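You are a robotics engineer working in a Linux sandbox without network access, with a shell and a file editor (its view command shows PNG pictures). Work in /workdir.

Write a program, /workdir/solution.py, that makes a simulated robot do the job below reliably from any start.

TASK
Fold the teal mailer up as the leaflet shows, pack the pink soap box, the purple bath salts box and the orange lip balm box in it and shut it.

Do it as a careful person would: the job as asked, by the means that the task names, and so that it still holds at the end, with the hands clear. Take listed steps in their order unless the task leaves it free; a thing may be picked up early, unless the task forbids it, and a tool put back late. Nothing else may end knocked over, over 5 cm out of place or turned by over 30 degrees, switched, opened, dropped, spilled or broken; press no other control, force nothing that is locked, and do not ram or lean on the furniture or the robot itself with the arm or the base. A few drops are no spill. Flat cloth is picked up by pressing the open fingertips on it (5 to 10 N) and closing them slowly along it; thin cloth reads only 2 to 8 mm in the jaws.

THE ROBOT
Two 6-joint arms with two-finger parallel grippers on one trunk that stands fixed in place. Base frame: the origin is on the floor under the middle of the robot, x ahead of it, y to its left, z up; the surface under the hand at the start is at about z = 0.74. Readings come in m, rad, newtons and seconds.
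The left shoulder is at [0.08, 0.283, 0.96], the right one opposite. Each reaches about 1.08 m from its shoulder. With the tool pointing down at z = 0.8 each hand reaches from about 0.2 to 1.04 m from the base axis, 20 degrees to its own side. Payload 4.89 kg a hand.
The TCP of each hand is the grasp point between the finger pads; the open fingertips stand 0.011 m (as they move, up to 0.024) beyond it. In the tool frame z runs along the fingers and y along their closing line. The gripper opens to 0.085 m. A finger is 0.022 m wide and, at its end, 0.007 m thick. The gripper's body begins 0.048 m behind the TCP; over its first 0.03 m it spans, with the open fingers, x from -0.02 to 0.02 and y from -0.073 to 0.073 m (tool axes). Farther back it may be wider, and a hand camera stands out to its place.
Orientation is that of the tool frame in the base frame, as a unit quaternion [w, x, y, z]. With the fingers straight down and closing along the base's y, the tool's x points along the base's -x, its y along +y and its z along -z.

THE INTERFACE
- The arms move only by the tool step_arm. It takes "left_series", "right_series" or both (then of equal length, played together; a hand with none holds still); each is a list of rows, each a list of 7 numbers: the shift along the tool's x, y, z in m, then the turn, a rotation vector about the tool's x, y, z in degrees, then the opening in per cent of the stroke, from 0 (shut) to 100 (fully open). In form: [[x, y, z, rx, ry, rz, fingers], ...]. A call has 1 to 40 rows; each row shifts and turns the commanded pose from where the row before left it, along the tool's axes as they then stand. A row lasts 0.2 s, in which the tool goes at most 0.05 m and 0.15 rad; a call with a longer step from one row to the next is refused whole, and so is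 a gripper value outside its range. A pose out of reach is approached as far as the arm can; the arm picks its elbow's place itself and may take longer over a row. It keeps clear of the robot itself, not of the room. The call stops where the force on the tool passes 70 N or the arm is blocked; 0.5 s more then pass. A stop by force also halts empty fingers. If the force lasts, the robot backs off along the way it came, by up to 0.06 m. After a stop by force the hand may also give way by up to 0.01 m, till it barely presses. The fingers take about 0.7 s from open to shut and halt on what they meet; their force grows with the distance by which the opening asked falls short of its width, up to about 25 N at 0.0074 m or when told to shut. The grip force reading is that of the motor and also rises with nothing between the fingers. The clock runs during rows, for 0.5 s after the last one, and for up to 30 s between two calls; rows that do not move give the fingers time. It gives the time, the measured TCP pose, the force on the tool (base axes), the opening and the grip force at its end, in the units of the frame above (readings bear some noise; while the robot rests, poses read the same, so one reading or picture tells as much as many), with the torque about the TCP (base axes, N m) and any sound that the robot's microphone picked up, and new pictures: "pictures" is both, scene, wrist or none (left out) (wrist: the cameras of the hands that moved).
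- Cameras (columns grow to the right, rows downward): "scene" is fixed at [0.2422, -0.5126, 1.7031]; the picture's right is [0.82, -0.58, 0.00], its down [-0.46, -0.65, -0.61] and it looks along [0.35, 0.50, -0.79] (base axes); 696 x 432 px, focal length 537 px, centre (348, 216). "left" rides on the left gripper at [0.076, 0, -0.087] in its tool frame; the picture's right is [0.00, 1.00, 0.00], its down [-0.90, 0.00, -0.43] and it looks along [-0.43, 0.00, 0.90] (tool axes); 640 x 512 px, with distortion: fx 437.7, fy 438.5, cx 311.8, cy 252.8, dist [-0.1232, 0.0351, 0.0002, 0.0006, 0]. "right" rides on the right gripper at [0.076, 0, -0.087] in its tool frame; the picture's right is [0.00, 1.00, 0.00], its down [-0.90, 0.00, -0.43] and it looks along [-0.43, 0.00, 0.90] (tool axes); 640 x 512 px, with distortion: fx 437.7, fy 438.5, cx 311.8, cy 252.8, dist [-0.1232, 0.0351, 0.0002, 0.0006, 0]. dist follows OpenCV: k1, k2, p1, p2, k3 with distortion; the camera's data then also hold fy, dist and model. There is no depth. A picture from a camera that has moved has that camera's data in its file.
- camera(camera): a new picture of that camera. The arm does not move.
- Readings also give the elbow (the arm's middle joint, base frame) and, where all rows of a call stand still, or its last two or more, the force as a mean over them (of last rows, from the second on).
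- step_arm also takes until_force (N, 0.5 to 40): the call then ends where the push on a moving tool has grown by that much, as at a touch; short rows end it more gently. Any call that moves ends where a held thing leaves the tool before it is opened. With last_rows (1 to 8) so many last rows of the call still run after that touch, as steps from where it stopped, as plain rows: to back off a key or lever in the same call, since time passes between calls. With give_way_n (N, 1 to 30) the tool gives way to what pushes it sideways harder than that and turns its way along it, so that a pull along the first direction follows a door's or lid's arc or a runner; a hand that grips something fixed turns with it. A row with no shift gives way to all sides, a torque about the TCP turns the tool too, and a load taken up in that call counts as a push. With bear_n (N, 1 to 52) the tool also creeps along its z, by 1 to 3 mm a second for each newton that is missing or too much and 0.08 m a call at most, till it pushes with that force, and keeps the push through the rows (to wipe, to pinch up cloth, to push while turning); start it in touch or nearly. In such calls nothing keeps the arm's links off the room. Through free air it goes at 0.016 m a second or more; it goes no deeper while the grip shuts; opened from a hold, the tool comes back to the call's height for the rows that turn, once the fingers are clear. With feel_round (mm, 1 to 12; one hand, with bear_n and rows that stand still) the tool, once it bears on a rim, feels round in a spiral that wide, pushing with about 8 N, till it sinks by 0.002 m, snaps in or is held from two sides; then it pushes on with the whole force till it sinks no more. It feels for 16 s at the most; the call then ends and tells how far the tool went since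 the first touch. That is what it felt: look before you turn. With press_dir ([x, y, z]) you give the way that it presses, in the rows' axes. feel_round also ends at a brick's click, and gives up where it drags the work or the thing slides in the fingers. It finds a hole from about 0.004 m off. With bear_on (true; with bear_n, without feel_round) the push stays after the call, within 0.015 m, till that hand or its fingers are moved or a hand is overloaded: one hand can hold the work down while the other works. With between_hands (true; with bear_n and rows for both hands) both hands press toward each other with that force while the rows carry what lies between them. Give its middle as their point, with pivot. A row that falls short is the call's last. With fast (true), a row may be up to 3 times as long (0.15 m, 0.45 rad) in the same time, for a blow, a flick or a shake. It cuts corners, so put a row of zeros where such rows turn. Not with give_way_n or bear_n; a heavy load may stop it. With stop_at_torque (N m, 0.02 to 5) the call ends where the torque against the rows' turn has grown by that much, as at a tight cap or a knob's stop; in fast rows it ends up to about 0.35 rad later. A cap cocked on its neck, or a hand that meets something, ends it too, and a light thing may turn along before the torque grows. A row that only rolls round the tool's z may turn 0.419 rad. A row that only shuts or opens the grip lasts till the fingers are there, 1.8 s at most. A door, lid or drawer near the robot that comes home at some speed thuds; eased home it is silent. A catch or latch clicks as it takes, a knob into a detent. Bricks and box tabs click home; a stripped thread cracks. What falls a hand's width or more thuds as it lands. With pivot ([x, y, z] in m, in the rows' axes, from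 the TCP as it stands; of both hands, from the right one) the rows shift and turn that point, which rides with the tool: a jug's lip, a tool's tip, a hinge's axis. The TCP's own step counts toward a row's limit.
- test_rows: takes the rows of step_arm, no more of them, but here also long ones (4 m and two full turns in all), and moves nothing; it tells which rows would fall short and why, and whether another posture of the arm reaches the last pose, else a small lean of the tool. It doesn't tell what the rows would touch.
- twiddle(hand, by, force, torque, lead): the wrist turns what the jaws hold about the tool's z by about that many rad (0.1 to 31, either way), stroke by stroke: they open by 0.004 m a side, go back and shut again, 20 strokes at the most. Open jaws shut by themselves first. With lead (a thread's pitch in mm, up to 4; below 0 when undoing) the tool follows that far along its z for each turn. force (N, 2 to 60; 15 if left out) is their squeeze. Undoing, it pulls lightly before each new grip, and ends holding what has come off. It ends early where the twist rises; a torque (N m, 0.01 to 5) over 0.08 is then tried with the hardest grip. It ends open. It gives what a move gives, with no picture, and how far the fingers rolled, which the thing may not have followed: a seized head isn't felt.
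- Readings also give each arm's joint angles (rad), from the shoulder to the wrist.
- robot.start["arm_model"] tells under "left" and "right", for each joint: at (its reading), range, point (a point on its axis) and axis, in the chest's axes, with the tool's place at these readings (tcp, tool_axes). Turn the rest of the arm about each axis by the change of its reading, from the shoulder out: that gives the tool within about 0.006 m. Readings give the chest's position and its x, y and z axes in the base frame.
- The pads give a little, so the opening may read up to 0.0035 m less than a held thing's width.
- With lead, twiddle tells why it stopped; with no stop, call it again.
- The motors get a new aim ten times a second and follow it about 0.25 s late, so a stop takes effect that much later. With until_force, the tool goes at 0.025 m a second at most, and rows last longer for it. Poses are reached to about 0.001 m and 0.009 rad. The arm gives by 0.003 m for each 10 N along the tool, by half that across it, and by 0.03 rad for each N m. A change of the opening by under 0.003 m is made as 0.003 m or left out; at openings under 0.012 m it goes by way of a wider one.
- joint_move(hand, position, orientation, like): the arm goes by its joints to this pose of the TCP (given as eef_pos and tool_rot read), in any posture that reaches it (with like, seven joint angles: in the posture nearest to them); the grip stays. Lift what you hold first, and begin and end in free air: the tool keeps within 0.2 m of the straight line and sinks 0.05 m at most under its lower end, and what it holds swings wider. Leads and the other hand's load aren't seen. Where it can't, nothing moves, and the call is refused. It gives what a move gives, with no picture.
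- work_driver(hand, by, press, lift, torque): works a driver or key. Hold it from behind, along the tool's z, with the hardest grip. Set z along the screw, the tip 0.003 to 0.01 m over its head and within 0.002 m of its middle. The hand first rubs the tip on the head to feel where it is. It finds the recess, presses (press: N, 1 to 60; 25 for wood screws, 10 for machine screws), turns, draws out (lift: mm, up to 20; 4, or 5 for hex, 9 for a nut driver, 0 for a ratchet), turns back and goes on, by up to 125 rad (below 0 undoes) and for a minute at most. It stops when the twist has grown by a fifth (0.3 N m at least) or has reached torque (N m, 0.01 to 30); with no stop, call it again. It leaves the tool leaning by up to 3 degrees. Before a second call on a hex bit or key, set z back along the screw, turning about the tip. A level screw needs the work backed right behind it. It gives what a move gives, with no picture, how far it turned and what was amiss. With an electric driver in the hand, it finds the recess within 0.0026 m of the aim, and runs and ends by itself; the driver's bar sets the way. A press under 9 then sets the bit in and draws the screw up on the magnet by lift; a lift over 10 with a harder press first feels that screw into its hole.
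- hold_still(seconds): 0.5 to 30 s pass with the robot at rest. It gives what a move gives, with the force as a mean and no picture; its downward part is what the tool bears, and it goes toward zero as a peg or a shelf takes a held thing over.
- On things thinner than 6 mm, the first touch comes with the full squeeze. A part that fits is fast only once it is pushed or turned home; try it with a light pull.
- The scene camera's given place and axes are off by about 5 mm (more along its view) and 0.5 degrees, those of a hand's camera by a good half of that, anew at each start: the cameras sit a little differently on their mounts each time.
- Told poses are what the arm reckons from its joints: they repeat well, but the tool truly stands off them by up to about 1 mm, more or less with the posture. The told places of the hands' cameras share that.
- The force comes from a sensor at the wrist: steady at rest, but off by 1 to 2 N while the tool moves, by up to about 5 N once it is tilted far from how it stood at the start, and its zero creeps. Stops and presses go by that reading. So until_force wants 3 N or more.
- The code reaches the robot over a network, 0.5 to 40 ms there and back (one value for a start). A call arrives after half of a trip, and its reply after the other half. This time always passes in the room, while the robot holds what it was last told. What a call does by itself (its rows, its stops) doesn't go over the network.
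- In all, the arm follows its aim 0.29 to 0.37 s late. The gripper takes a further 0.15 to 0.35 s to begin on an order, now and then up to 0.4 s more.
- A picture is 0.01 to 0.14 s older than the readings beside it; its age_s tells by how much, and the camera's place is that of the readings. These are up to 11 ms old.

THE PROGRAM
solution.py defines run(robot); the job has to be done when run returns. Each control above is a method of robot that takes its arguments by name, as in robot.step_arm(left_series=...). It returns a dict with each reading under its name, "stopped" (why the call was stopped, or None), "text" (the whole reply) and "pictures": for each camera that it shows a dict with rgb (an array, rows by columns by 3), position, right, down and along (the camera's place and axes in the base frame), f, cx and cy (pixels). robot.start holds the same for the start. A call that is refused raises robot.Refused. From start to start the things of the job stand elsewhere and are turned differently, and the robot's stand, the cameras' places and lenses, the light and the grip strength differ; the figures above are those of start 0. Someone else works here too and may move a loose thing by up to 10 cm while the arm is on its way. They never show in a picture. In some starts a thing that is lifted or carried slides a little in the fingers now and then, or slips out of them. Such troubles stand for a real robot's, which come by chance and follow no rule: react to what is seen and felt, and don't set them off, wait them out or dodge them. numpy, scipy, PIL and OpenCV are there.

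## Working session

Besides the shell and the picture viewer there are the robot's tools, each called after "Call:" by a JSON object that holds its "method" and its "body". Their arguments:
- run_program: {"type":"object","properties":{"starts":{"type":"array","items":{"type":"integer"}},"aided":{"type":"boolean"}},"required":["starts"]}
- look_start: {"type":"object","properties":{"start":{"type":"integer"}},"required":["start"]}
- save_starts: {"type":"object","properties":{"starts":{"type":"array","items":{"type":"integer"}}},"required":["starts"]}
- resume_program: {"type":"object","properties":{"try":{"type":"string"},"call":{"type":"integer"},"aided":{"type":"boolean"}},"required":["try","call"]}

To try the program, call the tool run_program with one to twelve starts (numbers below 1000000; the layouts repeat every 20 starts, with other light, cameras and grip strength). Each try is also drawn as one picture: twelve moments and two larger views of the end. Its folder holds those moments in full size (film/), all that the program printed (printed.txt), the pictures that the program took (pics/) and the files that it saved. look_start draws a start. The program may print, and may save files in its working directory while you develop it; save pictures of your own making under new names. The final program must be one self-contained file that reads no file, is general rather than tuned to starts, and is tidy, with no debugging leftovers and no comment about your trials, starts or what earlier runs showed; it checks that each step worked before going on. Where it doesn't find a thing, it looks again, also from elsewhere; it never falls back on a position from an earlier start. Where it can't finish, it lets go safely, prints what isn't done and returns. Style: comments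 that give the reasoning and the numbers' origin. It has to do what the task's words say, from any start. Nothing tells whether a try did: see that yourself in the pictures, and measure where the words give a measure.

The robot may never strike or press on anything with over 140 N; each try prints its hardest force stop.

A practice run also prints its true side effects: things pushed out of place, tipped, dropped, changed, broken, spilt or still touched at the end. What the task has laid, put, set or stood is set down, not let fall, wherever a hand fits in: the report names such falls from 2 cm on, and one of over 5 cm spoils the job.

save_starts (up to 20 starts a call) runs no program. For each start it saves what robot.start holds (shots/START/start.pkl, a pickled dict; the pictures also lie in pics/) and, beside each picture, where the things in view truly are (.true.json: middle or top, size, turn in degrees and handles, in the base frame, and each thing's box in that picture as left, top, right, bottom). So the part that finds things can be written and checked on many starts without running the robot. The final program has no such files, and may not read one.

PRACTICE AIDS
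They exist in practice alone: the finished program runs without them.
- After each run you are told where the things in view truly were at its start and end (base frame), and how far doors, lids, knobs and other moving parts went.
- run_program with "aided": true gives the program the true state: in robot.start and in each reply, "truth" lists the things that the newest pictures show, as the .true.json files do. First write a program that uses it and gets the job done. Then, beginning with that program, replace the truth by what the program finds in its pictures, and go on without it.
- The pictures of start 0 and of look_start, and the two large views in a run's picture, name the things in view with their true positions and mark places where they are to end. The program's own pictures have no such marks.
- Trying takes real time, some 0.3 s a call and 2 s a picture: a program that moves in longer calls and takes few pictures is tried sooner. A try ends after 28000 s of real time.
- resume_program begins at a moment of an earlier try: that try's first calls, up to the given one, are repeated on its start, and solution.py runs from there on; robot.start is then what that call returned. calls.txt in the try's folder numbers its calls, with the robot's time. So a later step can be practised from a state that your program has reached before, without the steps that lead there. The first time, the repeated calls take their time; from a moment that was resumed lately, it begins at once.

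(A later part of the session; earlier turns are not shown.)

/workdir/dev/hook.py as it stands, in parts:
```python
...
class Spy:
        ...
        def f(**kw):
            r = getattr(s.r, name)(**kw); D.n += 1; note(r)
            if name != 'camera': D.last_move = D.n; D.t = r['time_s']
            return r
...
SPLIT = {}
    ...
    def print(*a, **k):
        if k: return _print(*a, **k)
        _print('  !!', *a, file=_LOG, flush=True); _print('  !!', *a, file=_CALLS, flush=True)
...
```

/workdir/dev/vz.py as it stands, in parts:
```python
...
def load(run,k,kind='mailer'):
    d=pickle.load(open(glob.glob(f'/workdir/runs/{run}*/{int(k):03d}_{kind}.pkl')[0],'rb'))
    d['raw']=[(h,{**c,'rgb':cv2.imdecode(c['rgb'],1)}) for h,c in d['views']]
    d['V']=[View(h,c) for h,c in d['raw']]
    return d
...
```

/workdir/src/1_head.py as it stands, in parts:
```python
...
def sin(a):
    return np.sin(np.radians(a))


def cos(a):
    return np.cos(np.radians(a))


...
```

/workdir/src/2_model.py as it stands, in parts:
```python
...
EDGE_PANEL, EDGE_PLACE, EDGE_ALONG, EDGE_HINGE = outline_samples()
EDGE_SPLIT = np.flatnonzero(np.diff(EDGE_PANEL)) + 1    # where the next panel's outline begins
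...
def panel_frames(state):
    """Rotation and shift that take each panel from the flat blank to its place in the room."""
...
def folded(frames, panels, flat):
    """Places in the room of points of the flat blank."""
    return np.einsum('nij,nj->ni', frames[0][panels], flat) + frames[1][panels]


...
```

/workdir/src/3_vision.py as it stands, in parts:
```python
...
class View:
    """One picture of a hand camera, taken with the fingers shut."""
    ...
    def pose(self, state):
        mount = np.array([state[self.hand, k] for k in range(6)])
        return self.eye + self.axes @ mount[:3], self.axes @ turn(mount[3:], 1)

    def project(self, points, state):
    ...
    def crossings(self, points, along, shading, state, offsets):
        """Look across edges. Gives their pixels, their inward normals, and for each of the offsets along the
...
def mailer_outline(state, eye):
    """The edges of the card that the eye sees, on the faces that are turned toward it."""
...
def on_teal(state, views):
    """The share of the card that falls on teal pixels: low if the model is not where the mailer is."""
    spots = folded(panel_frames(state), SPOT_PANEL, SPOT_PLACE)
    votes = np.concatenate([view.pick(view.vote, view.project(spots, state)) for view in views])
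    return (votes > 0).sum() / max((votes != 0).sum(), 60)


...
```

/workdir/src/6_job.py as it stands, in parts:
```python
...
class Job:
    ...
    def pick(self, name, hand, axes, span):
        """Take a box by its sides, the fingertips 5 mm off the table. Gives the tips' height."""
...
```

```bash
cd /workdir && for s in 2 13 0 5; do echo "== $s"; grep -A24 -m1 "== lock the right" runs/065_start$s/moves.txt | tail -10 | sed -E 's/L\([^)]*\) F\([^)]*\) w[0-9.]* //' | cut -c1-200; done; for s in 0 1 2 5 7 8 9 11 12 13; do echo -n "$s: "; grep -A23 -m1 "== lock the right" runs/065_start$s/moves.txt | tail -9 | sed -E 's/.*\| M\([^)]*\)//' | tr '\n' ';' | cut -c1-250; echo; done;  for s in 0 1 5 7 8 9 11 12; do echo -n "L $s: "; grep -A23 -m1 "== lock the left" runs/065_start$s/moves.txt | tail -9 | sed -E 's/.*\| M\([^)]*\)//' | tr '\n' ';' | cut -c1-250; echo; done
```

```text
== 2
[193] 454s get_under: R(213.1 0.3 10.8) F(3.6 -1.3 0.4) w30.9 | M(0 -0 0) 
[194] 460s bend: R(152.1 -0.2 60.3) F(1.3 -0.7 3.3) w33.6 | M(-1 -0 0) Rt=8 Ri=88 
[195] 464s bend: | M(-1 -0 0) 
[196] 467s bend: R(214.6 -1.0 84.8) F(0.6 -1.8 -0.7) w30.3 | M(-1 -0 0) Rt=-0 Ri=40 
[197] 469s fold_side: R(243.6 4.3 4.9) F(0.5 -0.7 0.0) | M(-1 -0 0) 
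[198] 477s fold_side: R(76.8 3.7 69.4) F(0.8 -1.0 -0.1) w55.2 | M(-1 -0 0) Ri=51 
[199] 480s fold_side: R(75.0 1.9 37.7) F(0.1 -3.4 2.4) w45.3 | M(-1 -0 0) B=74 RBe=84 
[200] 482s hold_ears: | M(-2 2 1) B=76 RBe=79 stopped in row 3 (left hand): the held thing left the tool; the commanded p
[201] 484s hold_ears: | M(-2 2 1) 
[202] 487s hold_ears: | M(-2 2 1) F=74 
== 13
[210] 460s get_under: R(213.1 -0.3 11.4) F(7.1 0.3 0.2) w30.4 | M(1 -0 0) 
[211] 466s bend: R(150.2 -0.5 61.3) F(1.6 2.0 2.6) w31.3 | M(-0 1 0) Rt=9 Ri=89 
[212] 470s bend: | M(-0 1 0) 
[213] 473s bend: R(213.6 -0.2 85.9) F(0.6 1.0 0.1) w30.4 | M(1 1 0) Rt=0 Ri=43 
[214] 475s fold_side: R(244.3 4.9 4.2) F(0.9 1.0 0.7) | M(1 1 0) 
[215] 484s fold_side: R(77.4 3.4 69.7) F(0.9 1.7 -0.3) w54.9 | M(1 1 0) Ri=50 
[216] 487s fold_side: R(74.4 4.0 38.1) F(0.8 -2.4 3.6) w45.3 | M(1 1 0) RBe=90 
[217] 488s hold_ears: | M(-1 2 2) B=74 RBe=79 stopped in row 3 (left hand): the held thing left the tool; the commanded p
[218] 490s hold_ears: | M(-1 2 2) 
[219] 493s hold_ears: | M(-0 4 2) F=81 Lw=-1 
== 0
[208] 472s get_under: R(211.7 -0.6 10.1) F(1.4 -2.6 -1.1) w30.8 | M(-1 1 0) 
[209] 479s bend: R(151.0 -0.4 60.1) F(1.4 -2.3 0.2) w30.8 | M(-2 1 0) Ro=5 Rt=11 Ri=72 
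[210] 482s bend: | M(-2 1 0) 
[211] 486s bend: R(214.4 -0.3 84.6) F(-1.0 -2.0 -0.5) w30.5 | M(-2 1 0) Rt=1 Ri=39 
[212] 488s fold_side: R(242.7 3.2 4.1) F(-1.1 -1.7 -0.8) | M(-2 1 0) Ro=1 
[213] 496s fold_side: R(76.6 5.1 70.5) F(0.4 -2.2 -0.7) w55.2 | M(-2 1 0) Ro=92 Rt=9 Ri=64 RBe=94 RFe=94 
[214] 500s fold_side: R(73.7 3.9 39.3) F(-2.4 -2.4 4.8) w44.5 | M(-2 1 0) Ro=90 Rt=12 Ri=120 RBe=90 RFe=90 
[215] 501s hold_ears: | M(-1 1 0) Rt=14 Ri=118 stopped in row 2 (left hand): the held thing left the tool; the commanded p
[216] 504s hold_ears: | M(-0 1 0) 
[217] 506s hold_ears: | M(-0 1 0) F=78 
== 5
[181] 420s get_under: R(212.5 0.7 11.1) F(4.7 1.0 1.3) w30.8 | M(1 -1 -0) 
[182] 426s bend: R(151.1 -0.6 61.0) F(2.3 -0.7 1.6) w30.8 | M(1 -1 -0) Ro=31 Rt=17 Ri=15 
[183] 429s bend: | M(1 -1 -0) 
[184] 433s bend: R(214.8 -0.1 85.4) F(0.4 0.1 1.9) w30.4 | M(1 -1 -0) Ro=14 Rt=6 Ri=5 
[185] 434s fold_side: R(242.7 4.7 4.4) F(0.6 0.5 2.1) | M(1 0 -0) 
[186] 443s fold_side: R(76.8 4.0 72.4) F(3.0 -0.0 3.4) w55.9 | M(1 0 -0) Ro=97 Rt=26 Ri=31 RBe=109 RFe=111 
[187] 446s fold_side: R(69.9 3.2 51.9) F(-9.5 -4.9 30.0) w54.1 | M(1 0 -0) F=67 B=66 Ro=93 Rt=17 Ri=96 RBe=98 RFe=107 
[188] 448s hold_ears: R(70.2 3.7 51.0) F(1.8 -0.8 5.9) w50.8 | M(-1 1 -0) Rt=8 Ri=107 RBe=94 RFe=101 stopped in row 3 (left hand): the held thing left the tool; the commanded p
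[189] 450s hold_ears: R(69.5 3.5 52.1) F(0.1 -2.2 9.5) w47.9 | M(-1 1 -0) Rt=15 Ri=103 RBe=97 RFe=103 
[190] 452s hold_ears: | M(-2 1 -0) F=73 Ro=91 Rt=35 Ri=86 RBe=94 RFe=94 stopped in row 6 (right hand): the held thing left the tool; the commanded 
0:  ; Ro=5 Rt=11 Ri=72 ; ; Rt=1 Ri=39 ; Ro=1 ; Ro=92 Rt=9 Ri=64 RBe=94 RFe=94 ; Ro=90 Rt=12 Ri=120 RBe=90 RFe=90 ; Rt=14 Ri=118 stopped in row 2 (left hand): the held thing left the tool; the commanded p; ;

1:  ; Ro=8 Rt=13 Ri=67 ; ; Ro=1 Rt=3 Ri=36 ; ; Ro=92 Rt=11 Ri=60 RBe=95 RFe=96 ; Ro=90 Ri=120 RBe=90 RFe=90 ; Rt=14 Ri=118 stopped in row 3 (left hand): the held thing left the tool; the commanded p; ;

2:  ; Rt=8 Ri=88 ; ; Rt=-0 Ri=40 ; ; Ri=51 ; B=74 RBe=84 ; B=76 RBe=79 stopped in row 3 (left hand): the held thing left the tool; the commanded p; ;

5:  ; Ro=31 Rt=17 Ri=15 ; ; Ro=14 Rt=6 Ri=5 ; ; Ro=97 Rt=26 Ri=31 RBe=109 RFe=111 ; F=67 B=66 Ro=93 Rt=17 Ri=96 RBe=98 RFe=107 ; Rt=8 Ri=107 RBe=94 RFe=101 stopped in row 3 (left hand): the held thing left the tool; the commanded p; Rt=15 Ri=103 RBe=97 

7:  ; Ro=31 Rt=15 Ri=16 ; ; Ro=14 Rt=5 Ri=6 ; ; Ro=97 Rt=23 Ri=37 RBe=111 RFe=110 ; F=64 B=64 Ro=87 Rt=5 Ri=113 RBe=89 RFe=89 ; Ri=114 stopped in row 3 (left hand): the held thing left the tool; the commanded p; Rt=7 ;

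8:  ; Ro=31 Rt=13 Ri=18 ; ; Ro=14 Rt=2 Ri=8 ; ; Ro=97 Rt=18 Ri=41 RBe=109 RFe=111 ; F=68 B=67 Rt=22 Ri=90 ; Rt=24 stopped in row 3 (left hand): the held thing left the tool; the commanded p; Rt=28 Ri=86 ;

9:  ; Ro=13 Rt=13 Ri=61 ; ; Ro=1 Rt=1 Ri=32 ; ; Ro=95 Rt=11 Ri=56 RBe=104 RFe=106 ; Ro=90 Ri=120 RBe=90 RFe=90 ; Rt=14 Ri=118 stopped in row 3 (left hand): the held thing left the tool; the commanded p; ;

11:  Rt=1 Ri=5 ; ; Ro=30 Rt=13 Ri=18 ; ; Ro=13 Rt=3 Ri=7 ; ; Ro=97 Rt=21 Ri=33 RBe=112 RFe=111 ; F=64 B=64 Ro=89 Rt=12 Ri=104 RBe=95 RFe=95 ; Ro=86 Ri=108 RBe=88 RFe=88 stopped in row 3 (left hand): the held thing left the tool; the commanded p;

12:  ; Ro=31 Rt=18 Ri=12 ; ; Ro=14 Rt=7 Ri=3 ; ; Ro=97 Rt=39 Ri=16 RBe=111 RFe=112 ; B=66 Ro=91 Rt=2 Ri=118 RBe=95 RFe=92 ; Rt=19 Ri=116 RBe=89 RFe=89 stopped in row 3 (left hand): the held thing left the tool; the commanded p; Ro=89 Rt=26 Ri=110 ;

13:  ; Rt=9 Ri=89 ; ; Rt=0 Ri=43 ; ; Ri=50 ; RBe=90 ; B=74 RBe=79 stopped in row 3 (left hand): the held thing left the tool; the commanded p; ;

L 0:  ; B=89 Lo=27 Lt=20 Li=18 ; ; Lt=8 Li=7 ; Lo=12 ; Lo=90 Lt=45 Li=23 LBe=90 LFe=90 ; Lo=89 Lt=98 Li=32 ; Lt=76 Li=96 ; Lt=72 Li=101 ;

L 1:  B=90 Lo=31 Lt=16 Li=16 ; ; Lt=6 Li=6 ; Lo=14 ; Lo=90 Lt=34 Li=38 LBe=90 LFe=90 ; Lt=94 ; Lt=71 Li=109 ; ; Lt=75 Li=104 ;

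L 5:  Lo=17 Lt=46 Li=15 ; ; Lt=23 Li=4 ; Lo=5 ; F=87 Lo=90 Lt=56 Li=13 LBe=90 LFe=90 ; Lt=99 Li=32 ; Lt=83 Li=84 ; B=87 Lt=72 Li=108 ; Lt=78 Li=101 ;

L 7:  ; Lo=20 Lt=39 Li=15 ; ; Lt=19 Li=4 ; ; Lo=90 Lt=55 Li=14 LBe=90 LFe=90 ; Lt=100 Li=34 ; Lt=72 Li=108 ; ;

L 8:  Lo=30 Lt=15 Li=18 ; ; Lt=4 Li=7 ; Lo=13 ; Lo=90 Lt=33 Li=37 LBe=90 ; Lo=88 Lt=98 Li=34 LFe=89 ; Lt=72 Li=108 ; ; Lt=75 Li=104 ;

L 9:  ; B=89 Lo=30 Lt=14 Li=18 LBe=82 ; ; Lt=4 Li=7 ; Lo=14 ; Lo=90 Lt=30 Li=41 LBe=90 LFe=90 ; Lt=94 ; Lt=70 Li=106 ; Lt=72 Li=108 ;

L 11:  ; Lo=27 Lt=17 Li=20 ; ; Lt=6 Li=8 ; ; Lo=90 Lt=34 Li=34 LBe=90 LFe=90 ; Lo=88 Lt=98 ; Lt=72 Li=108 ; ;

L 12:  ; B=88 Lo=27 Lt=23 Li=18 ; Lo=28 Lt=21 Li=15 ; Lt=9 Li=7 ; Lo=12 ; Lo=90 Lt=48 Li=20 LBe=90 LFe=90 ; Lt=99 Li=31 ; Lt=82 Li=86 ; Lt=74 Li=106 ;
```

```bash
cd /workdir && cat > dev/x_split.py <<'E'
SPLIT['fold_side']=2
_he=Job.hold_ears
def hold_ears(self,h): raise SystemExit
Job.hold_ears=hold_ears
E
dev/mk resume=065_start2:17 extra=dev/x_split.py; grep -n "look 17" runs/065_start2/log.txt
```

```text
resume 065_start2 call 176
34:  look 17 (resume 176) 4.0s (550.0 37.4 -85.6) err(1.0 0.4 -0.7) F=72 B=69 lid=8 LBe=80 LFe=83
```

Call:
{"method": "resume_program", "body": {"try": "065_start2", "call": 176, "aided": true}}

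```text
start 2: the program ran to its end; ended at 504 s after 47 calls; force stops 1, the hardest at 70 N; side effects: gift is still touched; gift right inner is still touched; picture: runs/066_start2/film.png
truly, at the start (base frame, m): teal mailer middle [0.511, 0.193, 0.741], turned -93.0 degrees; pink soap box middle [0.622, 0.479, 0.75], turned 167.0 degrees; teal mailer inside top [0.515, 0.192, 0.743], turned -93.0 degrees; purple bath salts box middle [0.717, -0.006, 0.749], turned -40.0 degrees; orange lip balm box middle [0.665, -0.091, 0.749], turned 6.0 degrees; teal mailer left front ear middle [0.429, 0.312, 0.741], turned to -0.0 degrees (shut 90.0, open 0.0); teal mailer left outer wall middle [0.517, 0.318, 0.741], turned to -0.0 degrees (shut 90.0, open 0.0); teal mailer left wall top middle [0.519, 0.354, 0.741], turned to 0.0 degrees (shut 90.0, open 0.0); teal mailer left inner wall middle [0.52, 0.389, 0.741], turned to 0.0 degrees (shut 90.0, open 0.0); teal mailer front wall middle [0.422, 0.197, 0.741], turned to 0.0 degrees (shut 90.0, open 0.0); teal mailer left back ear middle [0.604, 0.303, 0.741], turned to 0.0 degrees (shut 90.0, open 0.0); teal mailer back wall middle [0.6, 0.188, 0.741], turned to -0.0 degrees (shut 90.0, open 0.0); teal mailer right inner wall middle [0.502, -0.004, 0.741], turned to 0.0 degrees (shut 90.0, open 0.0); teal mailer right wall top middle [0.503, 0.031, 0.741], turned to 0.0 degrees (shut 90.0, open 0.0); teal mailer left lid wing middle [0.692, 0.29, 0.741], turned to 0.0 degrees (shut 90.0, open 0.0); teal mailer right outer wall middle [0.505, 0.067, 0.741], turned to -0.0 degrees (shut 90.0, open 0.0)
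truly, at the end (base frame, m): teal mailer middle [0.549, 0.039, 0.741], turned -85.0 degrees; pink soap box middle [0.622, 0.479, 0.75], turned 167.0 degrees; teal mailer inside top [0.553, 0.039, 0.743], turned -85.0 degrees; purple bath salts box middle [0.718, -0.202, 0.749], turned -40.0 degrees; orange lip balm box middle [0.665, -0.091, 0.749], turned 6.0 degrees; teal mailer right inner wall middle [0.555, -0.029, 0.792], turned to 119.4 degrees (shut 90.0, open 0.0); teal mailer right wall top middle [0.558, -0.054, 0.81], turned to 12.6 degrees (shut 90.0, open 0.0); teal mailer right outer wall middle [0.558, -0.054, 0.774], turned to 89.9 degrees (shut 90.0, open 0.0); teal mailer right front ear middle [0.515, -0.055, 0.779], turned to 89.7 degrees (shut 90.0, open 0.0); teal mailer right back ear middle [0.601, -0.047, 0.78], turned to 89.5 degrees (shut 90.0, open 0.0); teal mailer left front ear middle [0.499, 0.127, 0.779], turned to 83.1 degrees (shut 90.0, open 0.0); teal mailer left back ear middle [0.586, 0.136, 0.779], turned to 80.3 degrees (shut 90.0, open 0.0); teal mailer front wall middle [0.483, 0.033, 0.772], turned to 71.4 degrees (shut 90.0, open 0.0); teal mailer back wall middle [0.618, 0.045, 0.772], turned to 68.8 degrees (shut 90.0, open 0.0); teal mailer left outer wall middle [0.539, 0.164, 0.742], turned to 0.0 degrees (shut 90.0, open 0.0); teal mailer right lid wing middle [0.651, -0.059, 0.856], turned to 0.1 degrees (shut 90.0, open 0.0)
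truly, parts that move: teal mailer left front ear turns from 90 (shut) to 0 (open) degrees: -0 at the start, -7.4 to 146.7 on the way, 83.1 at the end; teal mailer left outer wall turns from 90 (shut) to 0 (open) degrees: -0 at the start, -0 to 0.1 on the way, 0 at the end; teal mailer left wall top turns from 90 (shut) to 0 (open) degrees: 0 at the start, 0 to 0 on the way, -0 at the end; teal mailer left inner wall turns from 90 (shut) to 0 (open) degrees: 0 at the start, 0 to 0 on the way, -0 at the end; teal mailer front wall turns from 90 (shut) to 0 (open) degrees: 0 at the start, 0 to 138.5 on the way, 71.4 at the end; teal mailer left back ear turns from 90 (shut) to 0 (open) degrees: 0 at the start, -1.1 to 141.6 on the way, 80.3 at the end; teal mailer back wall turns from 90 (shut) to 0 (open) degrees: -0 at the start, -0 to 75.1 on the way, 68.8 at the end; teal mailer right inner wall turns from 90 (shut) to 0 (open) degrees: 0 at the start, 0 to 119.5 on the way, 119.4 at the end
```

```bash
cd /workdir; sed -E 's/L\([^)]*\) F\([^)]*\) w[0-9.]* //' runs/066_start2/moves.txt | tail -40 | cut -c1-220
```

```text
[185] 433s hold: | M(0 -1 1) 
  again 2 moved(-1.0 -0.3 0.4) err(-0.0 0.1 -0.3)
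[187] 435s fold_side: R(235.5 -1.6 80.4) F(-0.7 -0.4 -0.1) | M(0 0 0) 
[188] 437s scoop: R(237.7 0.2 3.1) F(-0.4 -0.3 -0.4) | M(0 0 0) 
[189] 440s scoop: R(237.8 -0.4 0.3) F(0.6 -3.3 4.6) | M(0 0 0) 
[190] 443s scoop: R(233.9 0.4 0.2) F(8.2 -1.8 5.0) | M(0 0 0) 
[191] 445s scoop: R(232.4 0.5 15.3) F(6.3 -0.3 0.2) | M(0 0 0) Rt=6 Ri=6 
[192] 447s scoop: R(221.0 0.3 39.9) F(5.8 0.5 1.8) | M(0 0 0) Rt=15 Ri=22 
[193] 449s scoop: R(241.2 -0.1 5.6) F(-0.1 -0.6 -0.6) | M(0 0 0) Rt=-0 Ri=6 
[194] 452s get_under: R(212.9 -0.6 10.4) F(4.7 -2.6 0.2) w31.2 | M(0 0 0) 
[195] 458s bend: R(151.2 0.5 60.0) F(2.1 -2.4 0.1) w30.9 | M(-2 0 0) Ro=7 Rt=12 Ri=69 
[196] 461s bend: | M(-2 0 0) 
[197] 465s bend: R(214.0 -0.4 85.3) F(0.4 -1.4 -0.8) w30.3 | M(-2 0 0) Ro=1 Rt=1 Ri=37 
[198] 467s fold_side: R(242.9 3.4 4.7) F(0.3 -1.5 0.4) | M(-2 0 0) 
[199] 468s fold_side: R(214.0 3.9 8.7) F(1.1 -0.8 -0.3) | M(-2 0 0) 
[200] 470s fold_side: R(206.2 4.2 15.9) F(1.8 -1.1 -0.1) | M(-2 0 0) Ri=44 
[201] 471s fold_side: R(197.7 3.6 21.6) F(1.9 -0.9 -0.9) | M(-2 0 0) Rt=4 Ri=50 
[202] 472s fold_side: R(189.1 3.8 26.7) F(1.5 -1.3 -0.2) | M(-2 0 0) Ro=4 Ri=55 
[203] 473s fold_side: R(184.2 3.8 34.9) F(1.6 -1.3 -1.5) | M(-2 0 0) Ro=10 Rt=6 
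[204] 474s fold_side: R(178.4 3.5 45.8) F(1.9 -0.5 -1.5) | M(-2 0 0) Ro=16 
[205] 476s fold_side: R(172.0 3.7 55.7) F(1.9 -1.2 -1.1) w1.5 | M(-2 0 0) Ro=21 Rt=8 Ri=57 
[206] 478s fold_side: R(166.2 4.1 63.6) F(1.7 -1.5 -0.9) w7.2 | M(-2 0 0) Ro=27 
[207] 480s fold_side: R(159.0 3.9 70.1) F(2.3 -0.4 -0.6) w12.9 | M(-2 0 0) Ro=34 Ri=59 
[208] 481s fold_side: R(150.5 4.1 75.6) F(1.8 -0.9 -0.8) w18.9 | M(-2 0 0) Ro=41 
[209] 483s fold_side: R(143.4 4.0 79.0) F(2.8 -0.9 -0.3) w24.3 | M(-2 0 0) Ro=48 
[210] 484s fold_side: R(133.2 3.9 81.9) F(2.0 -1.0 0.5) w30.3 | M(-2 0 0) Ro=56 
[211] 486s fold_side: R(124.1 3.7 83.5) F(2.1 -0.2 0.3) w35.1 | M(-2 0 0) Ro=64 
[212] 487s fold_side: R(114.4 3.9 83.7) F(1.8 -2.2 0.5) w41.1 | M(-2 0 0) Ro=72 Ri=57 
[213] 489s fold_side: R(104.5 3.9 81.9) F(1.4 -0.1 1.0) w47.1 | M(-2 0 0) Ro=80 RBe=85 RFe=86 
[214] 491s fold_side: R(94.8 4.5 78.7) F(1.3 -1.4 1.0) w52.5 | M(-2 0 0) Ro=88 RBe=88 RFe=89 
[215] 493s fold_side: R(84.5 4.6 74.5) F(1.8 -2.3 0.9) w56.4 | M(-2 0 0) Ro=93 RBe=99 RFe=100 
[216] 494s fold_side: R(80.0 4.6 72.7) F(2.2 -0.8 0.9) w56.4 | M(-2 0 0) Ro=95 Ri=60 RBe=104 RFe=106 
[217] 495s fold_side: R(73.0 4.2 63.6) F(1.3 -0.9 1.6) w56.7 | M(-2 0 0) Rt=12 Ri=73 
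[218] 496s fold_side: R(70.9 3.9 57.0) F(1.4 -0.1 1.6) w56.7 | M(-2 0 0) Ri=83 
[219] 497s fold_side: R(70.3 3.5 49.7) F(1.1 -0.3 1.8) w56.7 | M(-2 0 0) Ri=94 
[220] 499s fold_side: R(70.5 3.8 45.8) F(0.5 -1.0 1.7) w54.0 | M(-2 0 0) Ro=93 Ri=103 RBe=97 RFe=98 
[221] 501s fold_side: R(71.4 3.2 42.4) F(0.8 -0.6 1.4) w51.3 | M(-2 0 0) Ro=91 Rt=11 Ri=112 RBe=92 RFe=92 
[222] 502s fold_side: R(72.9 3.7 38.4) F(0.0 -1.1 2.4) w46.5 | M(-2 0 0) Ri=120 RBe=90 RFe=90 
[223] 504s fold_side: R(73.0 3.7 37.2) F(-2.9 -0.7 2.6) w44.4 | M(-2 0 0) Rt=13 
end [223] 504s
```

```bash
cd /workdir
grep -n -B12 -A6 "passe\|70 N" runs/065_start5/moves.txt | cut -c1-250 | head -60; grep -c . runs/065_start5/log.txt; grep "span 90" runs/065_start*/log.txt | cut -c1-120
```

```text
82-[82] 177s hold: R(0.9 -5.2 9.5) F(0.3 0.2 0.6) w70.0 | M(2 -3 -0) 
83-[83] 179s hold: R(-0.3 -4.7 3.6) F(3.4 -6.0 30.8) w73.3 | M(2 -3 -0) 
84-[84] 180s hold: R(-0.3 -4.7 3.4) F(3.6 -1.5 34.3) w73.6 | M(2 -3 -0) 
85-[85] 182s hold: R(0.3 -4.7 3.5) F(3.1 1.3 35.8) w74.0 | M(2 -3 -0) 
86-[86] 184s get_under: L(-0.1 252.9 10.5) F(0.1 1.2 1.0) w60.0 R(0.2 -4.8 3.5) F(3.1 1.5 35.4) w74.0 | M(2 -3 -0) 
87-[87] 188s bend: L(0.9 183.6 163.1) F(-1.0 2.8 0.6) w49.1 R(0.2 -4.8 3.5) F(3.2 1.3 35.7) w74.0 | M(2 -3 -0) B=28 lid=16 flap=28 
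88-[88] 191s bend: R(0.2 -4.8 3.5) F(3.1 1.6 35.8) w74.0 | M(2 -3 -0) 
89-[89] 195s bend: L(0.0 261.3 96.5) F(-1.2 0.7 -0.2) w58.8 R(0.2 -4.8 3.5) F(3.5 1.3 35.7) w74.0 | M(2 -3 -0) B=11 lid=4 flap=15 
90-[90] 197s get_under: L(-102.4 186.3 15.2) F(-0.5 0.8 0.2) w58.8 R(0.3 -5.0 3.3) F(2.0 -1.4 35.5) w74.5 | M(2 -3 -0) B=8 lid=3 
91-[91] 203s bend: L(-102.1 43.7 152.7) F(-0.7 1.8 0.8) w49.6 R(0.3 -5.0 3.3) F(2.7 -1.0 35.5) w74.5 | M(2 -3 -0) B=78 lid=13 Lw=2 
92-[92] 207s bend: R(0.3 -5.0 3.3) F(2.6 -1.4 35.8) w74.5 | M(2 -3 -0) 
93-[93] 210s bend: L(-102.6 178.5 132.3) F(-0.4 0.3 -0.1) w52.4 R(0.3 -4.9 3.3) F(2.5 -1.1 35.6) w74.5 | M(2 -3 -0) B=37 lid=4 
94:[94] 211s withdraw: R(0.5 -4.3 -1.6) F(0.9 -0.6 4.1) | M(2 -3 -0) stopped in row 1 (right hand): the force on the tool passed its limit at 70
95-[95] 214s withdraw: L(-102.0 176.3 264.9) F(-0.5 0.5 0.2) w52.4 R(2.2 -7.2 270.8) F(1.2 0.2 0.6) | M(2 -3 -0) 
96-[96] 216s pictures: L(407.9 187.8 316.9) F(-0.9 0.7 -0.1) R(405.5 43.1 328.3) F(0.7 -0.6 1.1) |  
97-  look 10 (resume 96) 4.9s (456.7 115.0 -90.4) err(-0.3 0.0 0.6) B=37 lid=4 flap=14
98-== fold the back wall up [98] 216s
99-[99] 224s fold_back: L(-191.5 259.4 242.8) F(-0.5 -0.8 0.3) R(90.4 -19.8 282.3) F(0.9 0.2 0.8) w70.4 | M(0 0 -0) 
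100-[100] 228s fold_back: R(177.6 1.3 145.0) F(0.4 0.3 1.2) | M(0 0 -0) 
74
runs/065_start0/log.txt:  item 29 purple span 90: (449.8 -18.6 1.9) err(1.8 -1.6 -0.1)
runs/065_start0/log.txt:  item 33 orange span 90: (446.8 83.5 2.0) err(1.8 -0.5 0.0)
runs/065_start0/log.txt:  item 37 pink span 90: (445.3 34.4 1.4) err(1.3 -1.6 -0.6)
runs/065_start1/log.txt:  item 24 purple span 90: (491.8 -17.6 5.1) err(0.8 -0.6 0.1)
runs/065_start1/log.txt:  item 28 orange span 90: (482.7 84.1 4.1) err(0.7 0.1 0.1)
runs/065_start1/log.txt:  item 36 pink span 90: (488.9 34.4 3.7) err(0.9 -0.6 -0.3)
runs/065_start11/log.txt:  item 36 purple span 90: (591.9 37.9 4.6) err(-1.1 -0.1 -0.4)
runs/065_start11/log.txt:  item 44 orange span 90: (584.2 140.2 4.3) err(-0.8 1.2 0.3)
runs/065_start11/log.txt:  item 52 pink span 90: (585.1 94.1 2.8) err(-0.9 0.1 -0.2)
runs/065_start12/log.txt:  item 25 purple span 90: (457.8 -16.1 4.3) err(0.8 -2.1 0.3)
runs/065_start12/log.txt:  item 33 orange span 90: (452.2 83.8 3.7) err(0.2 -1.2 0.7)
runs/065_start12/log.txt:  item 48 pink span 90: (454.6 36.9 4.3) err(0.6 -1.1 0.3)
runs/065_start5/log.txt:  item 24 purple span 90: (455.0 -24.1 4.4) err(1.0 -0.1 0.4)
runs/065_start5/log.txt:  item 32 orange span 90: (448.8 78.0 4.0) err(-0.2 0.0 -0.0)
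runs/065_start5/log.txt:  item 36 pink span 90: (450.3 30.8 4.1) err(-0.7 -0.2 0.1)
runs/065_start7/log.txt:  item 24 purple span 90: (444.3 -11.6 1.0) err(-0.7 0.4 -0.0)
runs/065_start7/log.txt:  item 28 orange span 90: (444.6 90.5 0.6) err(-0.4 1.5 -0.4)
runs/065_start7/log.txt:  item 32 pink span 90: (443.4 43.4 -0.4) err(-0.6 0.4 0.6)
runs/065_start8/log.txt:  item 24 purple span 90: (456.9 -15.7 4.6) err(-0.1 0.3 -0.4)
runs/065_start8/log.txt:  item 28 orange span 90: (448.7 84.5 5.7) err(0.7 1.5 -0.3)
runs/065_start8/log.txt:  item 36 pink span 90: (449.1 39.7 5.5) err(0.1 0.7 -0.5)
runs/065_start9/log.txt:  item 25 purple span 90: (599.2 -6.8 4.2) err(0.2 0.2 -0.8)
runs/065_start9/log.txt:  item 29 orange span 90: (591.3 95.3 3.7) err(1.3 0.3 -0.3)
runs/065_start9/log.txt:  item 37 pink span 90: (593.2 47.4 4.7) err(0.2 0.4 -0.3)
```

```bash
cd /workdir && cat dev/vt.py | head -30; cat dev/vz.py | head -40; cat > /tmp/a.py <<'E'
import pickle,glob,numpy as np
for s in (0,1,5,7,8,9,11,12):
    fs=sorted(glob.glob(f'runs/065_start{s}/*_mailer.pkl'))
    d=pickle.load(open(fs[-2],'rb')); T=d['truth']; m=T['teal mailer']; y=np.radians(m['yaw'])
    out=[]
    for n in T:
        if n.endswith(' box'):
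            p=1000*(np.array(T[n]['centre'])-m['centre']); out.append(f"{n.split()[0]} u{p[0]*np.cos(y)+p[1]*np.sin(y):.0f} v{-p[0]*np.sin(y)+p[1]*np.cos(y):.0f} z{p[2]:.0f} t{T[n].get('tilt')}")
    print(s,out)
E
python /tmp/a.py; grep -h "~ " runs/065_start*/moves.txt | grep -v "teal" | cut -c1-110 | awk '{print}' | wc -l; for s in 0 12; do echo == $s; grep -B2 -A2 '!!' runs/065_start$s/log.txt | cut -c1-170; done
```

```text
"""vt RUN[:k,k..] ... : offline test of follow_mailer (CHAIN=1: own results as priors; NOEXP=1)"""
exec(open('/workdir/dev/vz.py').read())
import os
from multiprocessing import Pool
def seq(a):
    run,ks=a; out=[]; ts=[]; last=None; free=set()
    for k in ks:
        d=load(run,k); t=time.process_time(); T=d['T']; prior=d['prior']; exp=d['expected']
        if last and 'CHAIN' in os.environ: prior={**last,**{m:prior[m] for m in MOUNT_SPREAD}}
        free=d.get('free') or (free|set(exp)&set(HINGES))
        for s in SIDE:
            if 'free' not in d and is_locked(prior,s): h={f'{s} {n}':90 for n in SIDE_PANELS}; free-=set(h); prior.update(h)
        if 'NOEXP' in os.environ: exp={n:(prior[n] if n in HINGES else v) for n,v in exp.items()}
        S=follow_mailer(prior,exp,free,d['V'],d['span'],d['spin']); t=time.process_time()-t; ts.append(t); tag=f"{run[:3]}_{run[9:]}:{k} {t:.1f}s "
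        if S is None: out.append(tag+'LOST'); continue
        last=S; pickle.dump(S,open(f'/tmp/fit_{run}_{k}.pkl','wb'))
        if 'QUAL' in os.environ: tag+=f"q{np.round(quality(S,d['V']),2)} "
        if not T:
            l=' '.join(f'{SHORT[n]}={S[n]:.0f}({d["got"][n]:.0f})' for n in HINGES if abs(S[n]-d['got'][n])>4 and 'top' not in n); e=pose_of(S)-pose_of(d['got'])
            if l or np.abs(e).max()>2 or 'ALL' in os.environ: out.append(tag+l+f' d{e}')
            continue
        T['yaw']=nearest(T['yaw'],S['yaw'],360); e=pose_of(S)-pose_of(T); bad=[]
        for n in free:
            if n in T and 'top' not in n:
                a,b=S[n],T[n]
                if 'inner' in n: m=n.replace('inner wall','wall top'); a+=S[m]; b+=T.get(m,0)
                if abs(a-b)>float(os.environ.get('TOL',3.5)): bad.append(f'{SHORT[n]}={b:.0f}({a-b:+.0f})'+'?'*(TNAME[n] not in d['fresh']))
        tilt=d['truth']['teal mailer'].get('tilt')
        if bad or np.abs(e*(1,1,2)).max()>(3 if prior['left',0] else 7) or 'ALL' in os.environ:
            out.append(tag+f"e({e[0]:.0f} {e[1]:.0f} {e[2]:.1f}) "+' '.join(sorted(bad))+(f' TILT{tilt}' if tilt else ''))
import glob,pickle,time,sys
exec('\n'.join(open(f).read() for f in sorted(glob.glob('/workdir/src/*.py'))))
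np.set_printoptions(precision=1,suppress=True,linewidth=200)
SHORT = {n: {'front wall': 'F', 'back wall': 'B', 'lid': 'lid', 'flap': 'flap'}.get(n) or n[0].upper() + {'outer wall': 'o', 'wall top': 't', 'inner wall': 'i', 'back ear': 'Be', 'front ear': 'Fe', 'wing': 'w'}[n.split(' ', 1)[1]] for n in HINGES}
TNAME = {n: 'teal mailer ' + n.replace('flap', 'tuck flap').replace(' wing', ' lid wing') for n in HINGES}
def load(run,k,kind='mailer'):
    d=pickle.load(open(glob.glob(f'/workdir/runs/{run}*/{int(k):03d}_{kind}.pkl')[0],'rb'))
    d['raw']=[(h,{**c,'rgb':cv2.imdecode(c['rgb'],1)}) for h,c in d['views']]
    d['V']=[View(h,c) for h,c in d['raw']]
    return d
def is_locked(state, side): return state[side + ' outer wall'] > 80 and state[side + ' wall top'] + state[side + ' inner wall'] > 166
def overlay(d,i,state,col=(255,0,0),img=None):
    v=d['V'][i]; img=d['raw'][i][1]['rgb'].copy() if img is None else img
    place,along,_=mailer_outline(state,v.pose(state)[0])
    for p in v.project(place(state),state): cv2.circle(img,tuple(int(round(x)) for x in p),1,col,-1) if 0 else img.__setitem__((int(np.clip(round(p[1]),0,511)),int(np.clip(round(p[0]),0,639))),col)
    return img
def sheet(imgs,n,path='/workdir/view/t.png'):
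    while len(imgs)%n: imgs.append(0*imgs[0])
    cv2.imwrite(path,np.vstack([np.hstack(imgs[i:i+n]) for i in range(0,len(imgs),n)])[...,::-1])
0 ['pink u-7 v-1 z12 t0', 'purple u48 v2 z11 t0', 'orange u-55 v4 z11 t0']
1 ['pink u-8 v0 z12 t0', 'purple u47 v-0 z11 t0', 'orange u-57 v-2 z11 t0']
5 ['pink u-7 v-1 z12 t0', 'purple u50 v-1 z11 t0', 'orange u-57 v1 z11 t0']
7 ['pink u-10 v0 z12 t0', 'purple u45 v1 z11 t0', 'orange u-58 v2 z11 t0']
8 ['pink u-11 v-2 z12 t0', 'purple u45 v0 z11 t0', 'orange u-59 v2 z11 t0']
9 ['pink u-9 v2 z12 t0', 'purple u48 v4 z11 t0', 'orange u-59 v4 z11 t0']
11 ['pink u-11 v-3 z12 t0', 'purple u45 v-0 z11 t0', 'orange u-58 v0 z11 t0']
12 ['pink u-7 v0 z12 t0', 'purple u48 v-0 z11 t0', 'orange u-55 v2 z11 t0']
101
== 0
  pick orange right span 30 cam 108 lean 0 at (736.0 -9.1 107.8)
    [29] 60s pick: R(736.3 -8.8 17.2) F(-0.2 0.5 0.7) w54.3 |  stopped in row 5 (right hand): the force on the tool changed by as much as 
  !! bring the mailer into reach: the fingers met something above the table
  look 8 (resume 31) 0.6s (474.1 171.4 -87.2) err(-3.9 -8.6 -0.1)
== bring the mailer into reach [33] 66s
--
== shut the lid [364] 867s
  look 41 (resume 382) 4.6s (443.7 21.7 -87.9) err(0.7 -2.3 0.1) lid=90(+3) flap=90(+17) Rw=89
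  !! The mailer is folded, packed and shut.
end [384] 911s
== 12
  item 39 pink span 130: (460.3 417.4 114.7) err(-0.7 -0.6 -0.3)
  pick pink left span 46 cam -65 lean -12 at (460.3 417.4 114.7)
  !! pack the pink soap box: the box is not between the fingers
  look 40 (resume 339) 1.1s (454.0 30.3 -86.0) err(1.0 -0.7 -0.0)
== pack the pink soap box [341] 784s
--
  pick pink left span 46 cam -66 lean -12 at (495.9 370.9 114.5)
    held w46.0 f16.8
  !! pack the pink soap box: stopped in row 5 (left hand): the held thing left the tool; the commanded pose is now the measured one
  look 44 (resume 354) 1.1s (453.9 30.1 -86.1) err(0.9 -0.9 -0.1)
== pack the pink soap box [356] 812s
--
== shut the lid [408] 939s
  look 52 (resume 424) 4.4s (454.5 27.7 -86.1) err(0.5 -1.3 -0.1) lid=89(+11) flap=91(+8) Lw=89(+15) Rw=89(+10)
  !! The mailer is folded, packed and shut.
end [426] 982s
```

```bash
cd /workdir && grep -B3 -A6 "^\[29\]" runs/065_start0/moves.txt | cut -c1-170; grep -A8 "item 39" runs/065_start12/moves.txt | cut -c1-170; cat > /tmp/q.py <<'E'
exec(open('/workdir/dev/vz.py').read())
from multiprocessing import Pool
def q(f):
    run,k=f.split('/')[-2],f.split('/')[-1][:3]
    d=load(run+'/../'+run,k) if 0 else None
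    d=pickle.load(open(f,'rb')); V=[View(h,{**c,'rgb':cv2.imdecode(c['rgb'],1)}) for h,c in d['views']]; S=d['got']
    rim=folded(panel_frames(S),EDGE_PANEL,EDGE_PLACE); inside=out=0; g=[]
    for v in V:
        sil=np.zeros(v.coarse_vote.shape,np.uint8)
        for o in np.split(np.int32(4*v.project(rim,S)),EDGE_SPLIT): cv2.fillPoly(sil,[o],1,shift=3)
        near=cv2.dilate(sil,np.ones((61,61))); sil=cv2.dilate(sil,np.ones((5,5)))
        inside+=((v.coarse_vote>0)&(sil>0)).sum(); out+=((v.coarse_vote>0)&(near>0)).sum()
        place,along,sh=mailer_outline(S,v.pose(S)[0])
        if len(along):
            px,n,st=v.crossings(place(S),along,sh,S,np.array([-2,-1,0,1,2.])); g+=list(st.max(1)[v.pick(v.clear,px)])
    return run[4:],k,len(V),round(on_teal(S,V),2),round(inside/max(out,1),3),round(np.mean(np.array(g)>.4),2),d['truth']['teal mailer'].get('tilt')
with Pool(2) as p: R=p.map(q,sorted(glob.glob('/workdir/runs/065*/*_mailer.pkl')))
G=[r for r in R if not r[6]]; print(len(R))
for i in (3,4,5): print(i,[(r[0],r[1],r[2],float(r[i])) for r in sorted(G,key=lambda r:r[i])[:7]])
for r in R:
    if r[6]: print([float(x) if isinstance(x,np.floating) else x for x in r])
E
python /tmp/q.py
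```

```text
[27] 53s step_aside: L(419.7 310.9 299.1) F(0.0 0.4 0.0) |  
    ~ orange lip balm box (-53.0 11.0 0.0) turn -3 tilt 0 call 28
[28] 58s pick: R(735.1 -7.3 27.1) F(0.0 0.6 0.2) w54.3 |  
[29] 60s pick: R(736.3 -8.8 17.2) F(-0.2 0.5 0.7) w54.3 |  stopped in row 5 (right hand): the force on the tool changed by as much as 
  !! bring the mailer into reach: the fingers met something above the table
[30] 63s withdraw: R(735.7 -8.9 265.0) F(-0.4 0.1 -1.1) w54.3 |  
[31] 66s pictures: L(427.6 245.2 314.2) F(0.1 0.3 0.0) R(423.1 100.1 321.7) F(-1.2 1.0 -0.4) |  
  look 8 (resume 31) 0.6s (474.1 171.4 -87.2) err(-3.9 -8.6 -0.1)
== bring the mailer into reach [33] 66s
[34] 70s step_aside: R(420.3 -309.8 300.0) F(-0.3 1.0 -0.7) |  
  item 39 pink span 130: (460.3 417.4 114.7) err(-0.7 -0.6 -0.3)
  pick pink left span 46 cam -65 lean -12 at (460.3 417.4 114.7)
[334] 768s step_aside: R(419.5 -310.0 299.7) F(0.1 -0.1 0.1) |  
    ~ pink soap box (35.0 -46.0 0.0) turn -1 tilt 0 call 335
[335] 773s pick: L(460.2 418.2 26.9) F(0.3 -0.3 0.5) w70.0 |  
[336] 775s pick: L(461.1 416.8 13.0) F(0.2 -0.3 0.4) w70.0 |  
[337] 776s pick: L(461.1 416.8 13.0) F(0.2 -0.4 0.4) w42.9 |  
  !! pack the pink soap box: the box is not between the fingers
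[338] 779s withdraw: L(460.4 417.7 264.9) F(0.2 -0.5 0.2) w42.9 |  
223
3 [('start1', '039', 2, 0.81), ('start1', '035', 2, 0.82), ('start1', '037', 2, 0.82), ('start1', '038', 2, 0.83), ('start11', '055', 2, 0.83), ('start5', '039', 2, 0.83), ('start0', '040', 2, 0.84)]
4 [('start2', '021', 2, 0.98), ('start2', '017', 2, 0.981), ('start2', '023', 2, 0.981), ('start2', '025', 2, 0.981), ('start2', '013', 2, 0.982), ('start2', '015', 2, 0.982), ('start2', '027', 2, 0.982)]
5 [('start0', '006', 2, 0.52), ('start0', '008', 2, 0.54), ('start11', '008', 2, 0.54), ('start0', '012', 2, 0.55), ('start11', '006', 2, 0.55), ('start0', '011', 2, 0.58), ('start11', '009', 2, 0.6)]
['start2', '029', 2, 0.84, 0.849, 0.14, 54]
['start2', '030', 2, 0.88, 0.747, 0.17, 61]
['start2', '032', 2, 0.88, 0.772, 0.17, 66]
['start2', '033', 2, 0.87, 0.785, 0.16, 65]
['start2', '035', 2, 0.76, 0.804, 0.13, 79]
['start2', '036', 2, 0.81, 0.797, 0.16, 79]
['start2', '037', 2, 0.78, 0.827, 0.18, 82]
['start2', '038', 2, 0.73, 0.8, 0.17, 79]
['start2', '039', 2, 0.72, 0.809, 0.14, 83]
['start2', '040', 2, 0.77, 0.843, 0.18, 85]
['start2', '041', 2, 0.72, 0.858, 0.19, 80]
['start2', '042', 2, 0.76, 0.877, 0.15, 77]
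```

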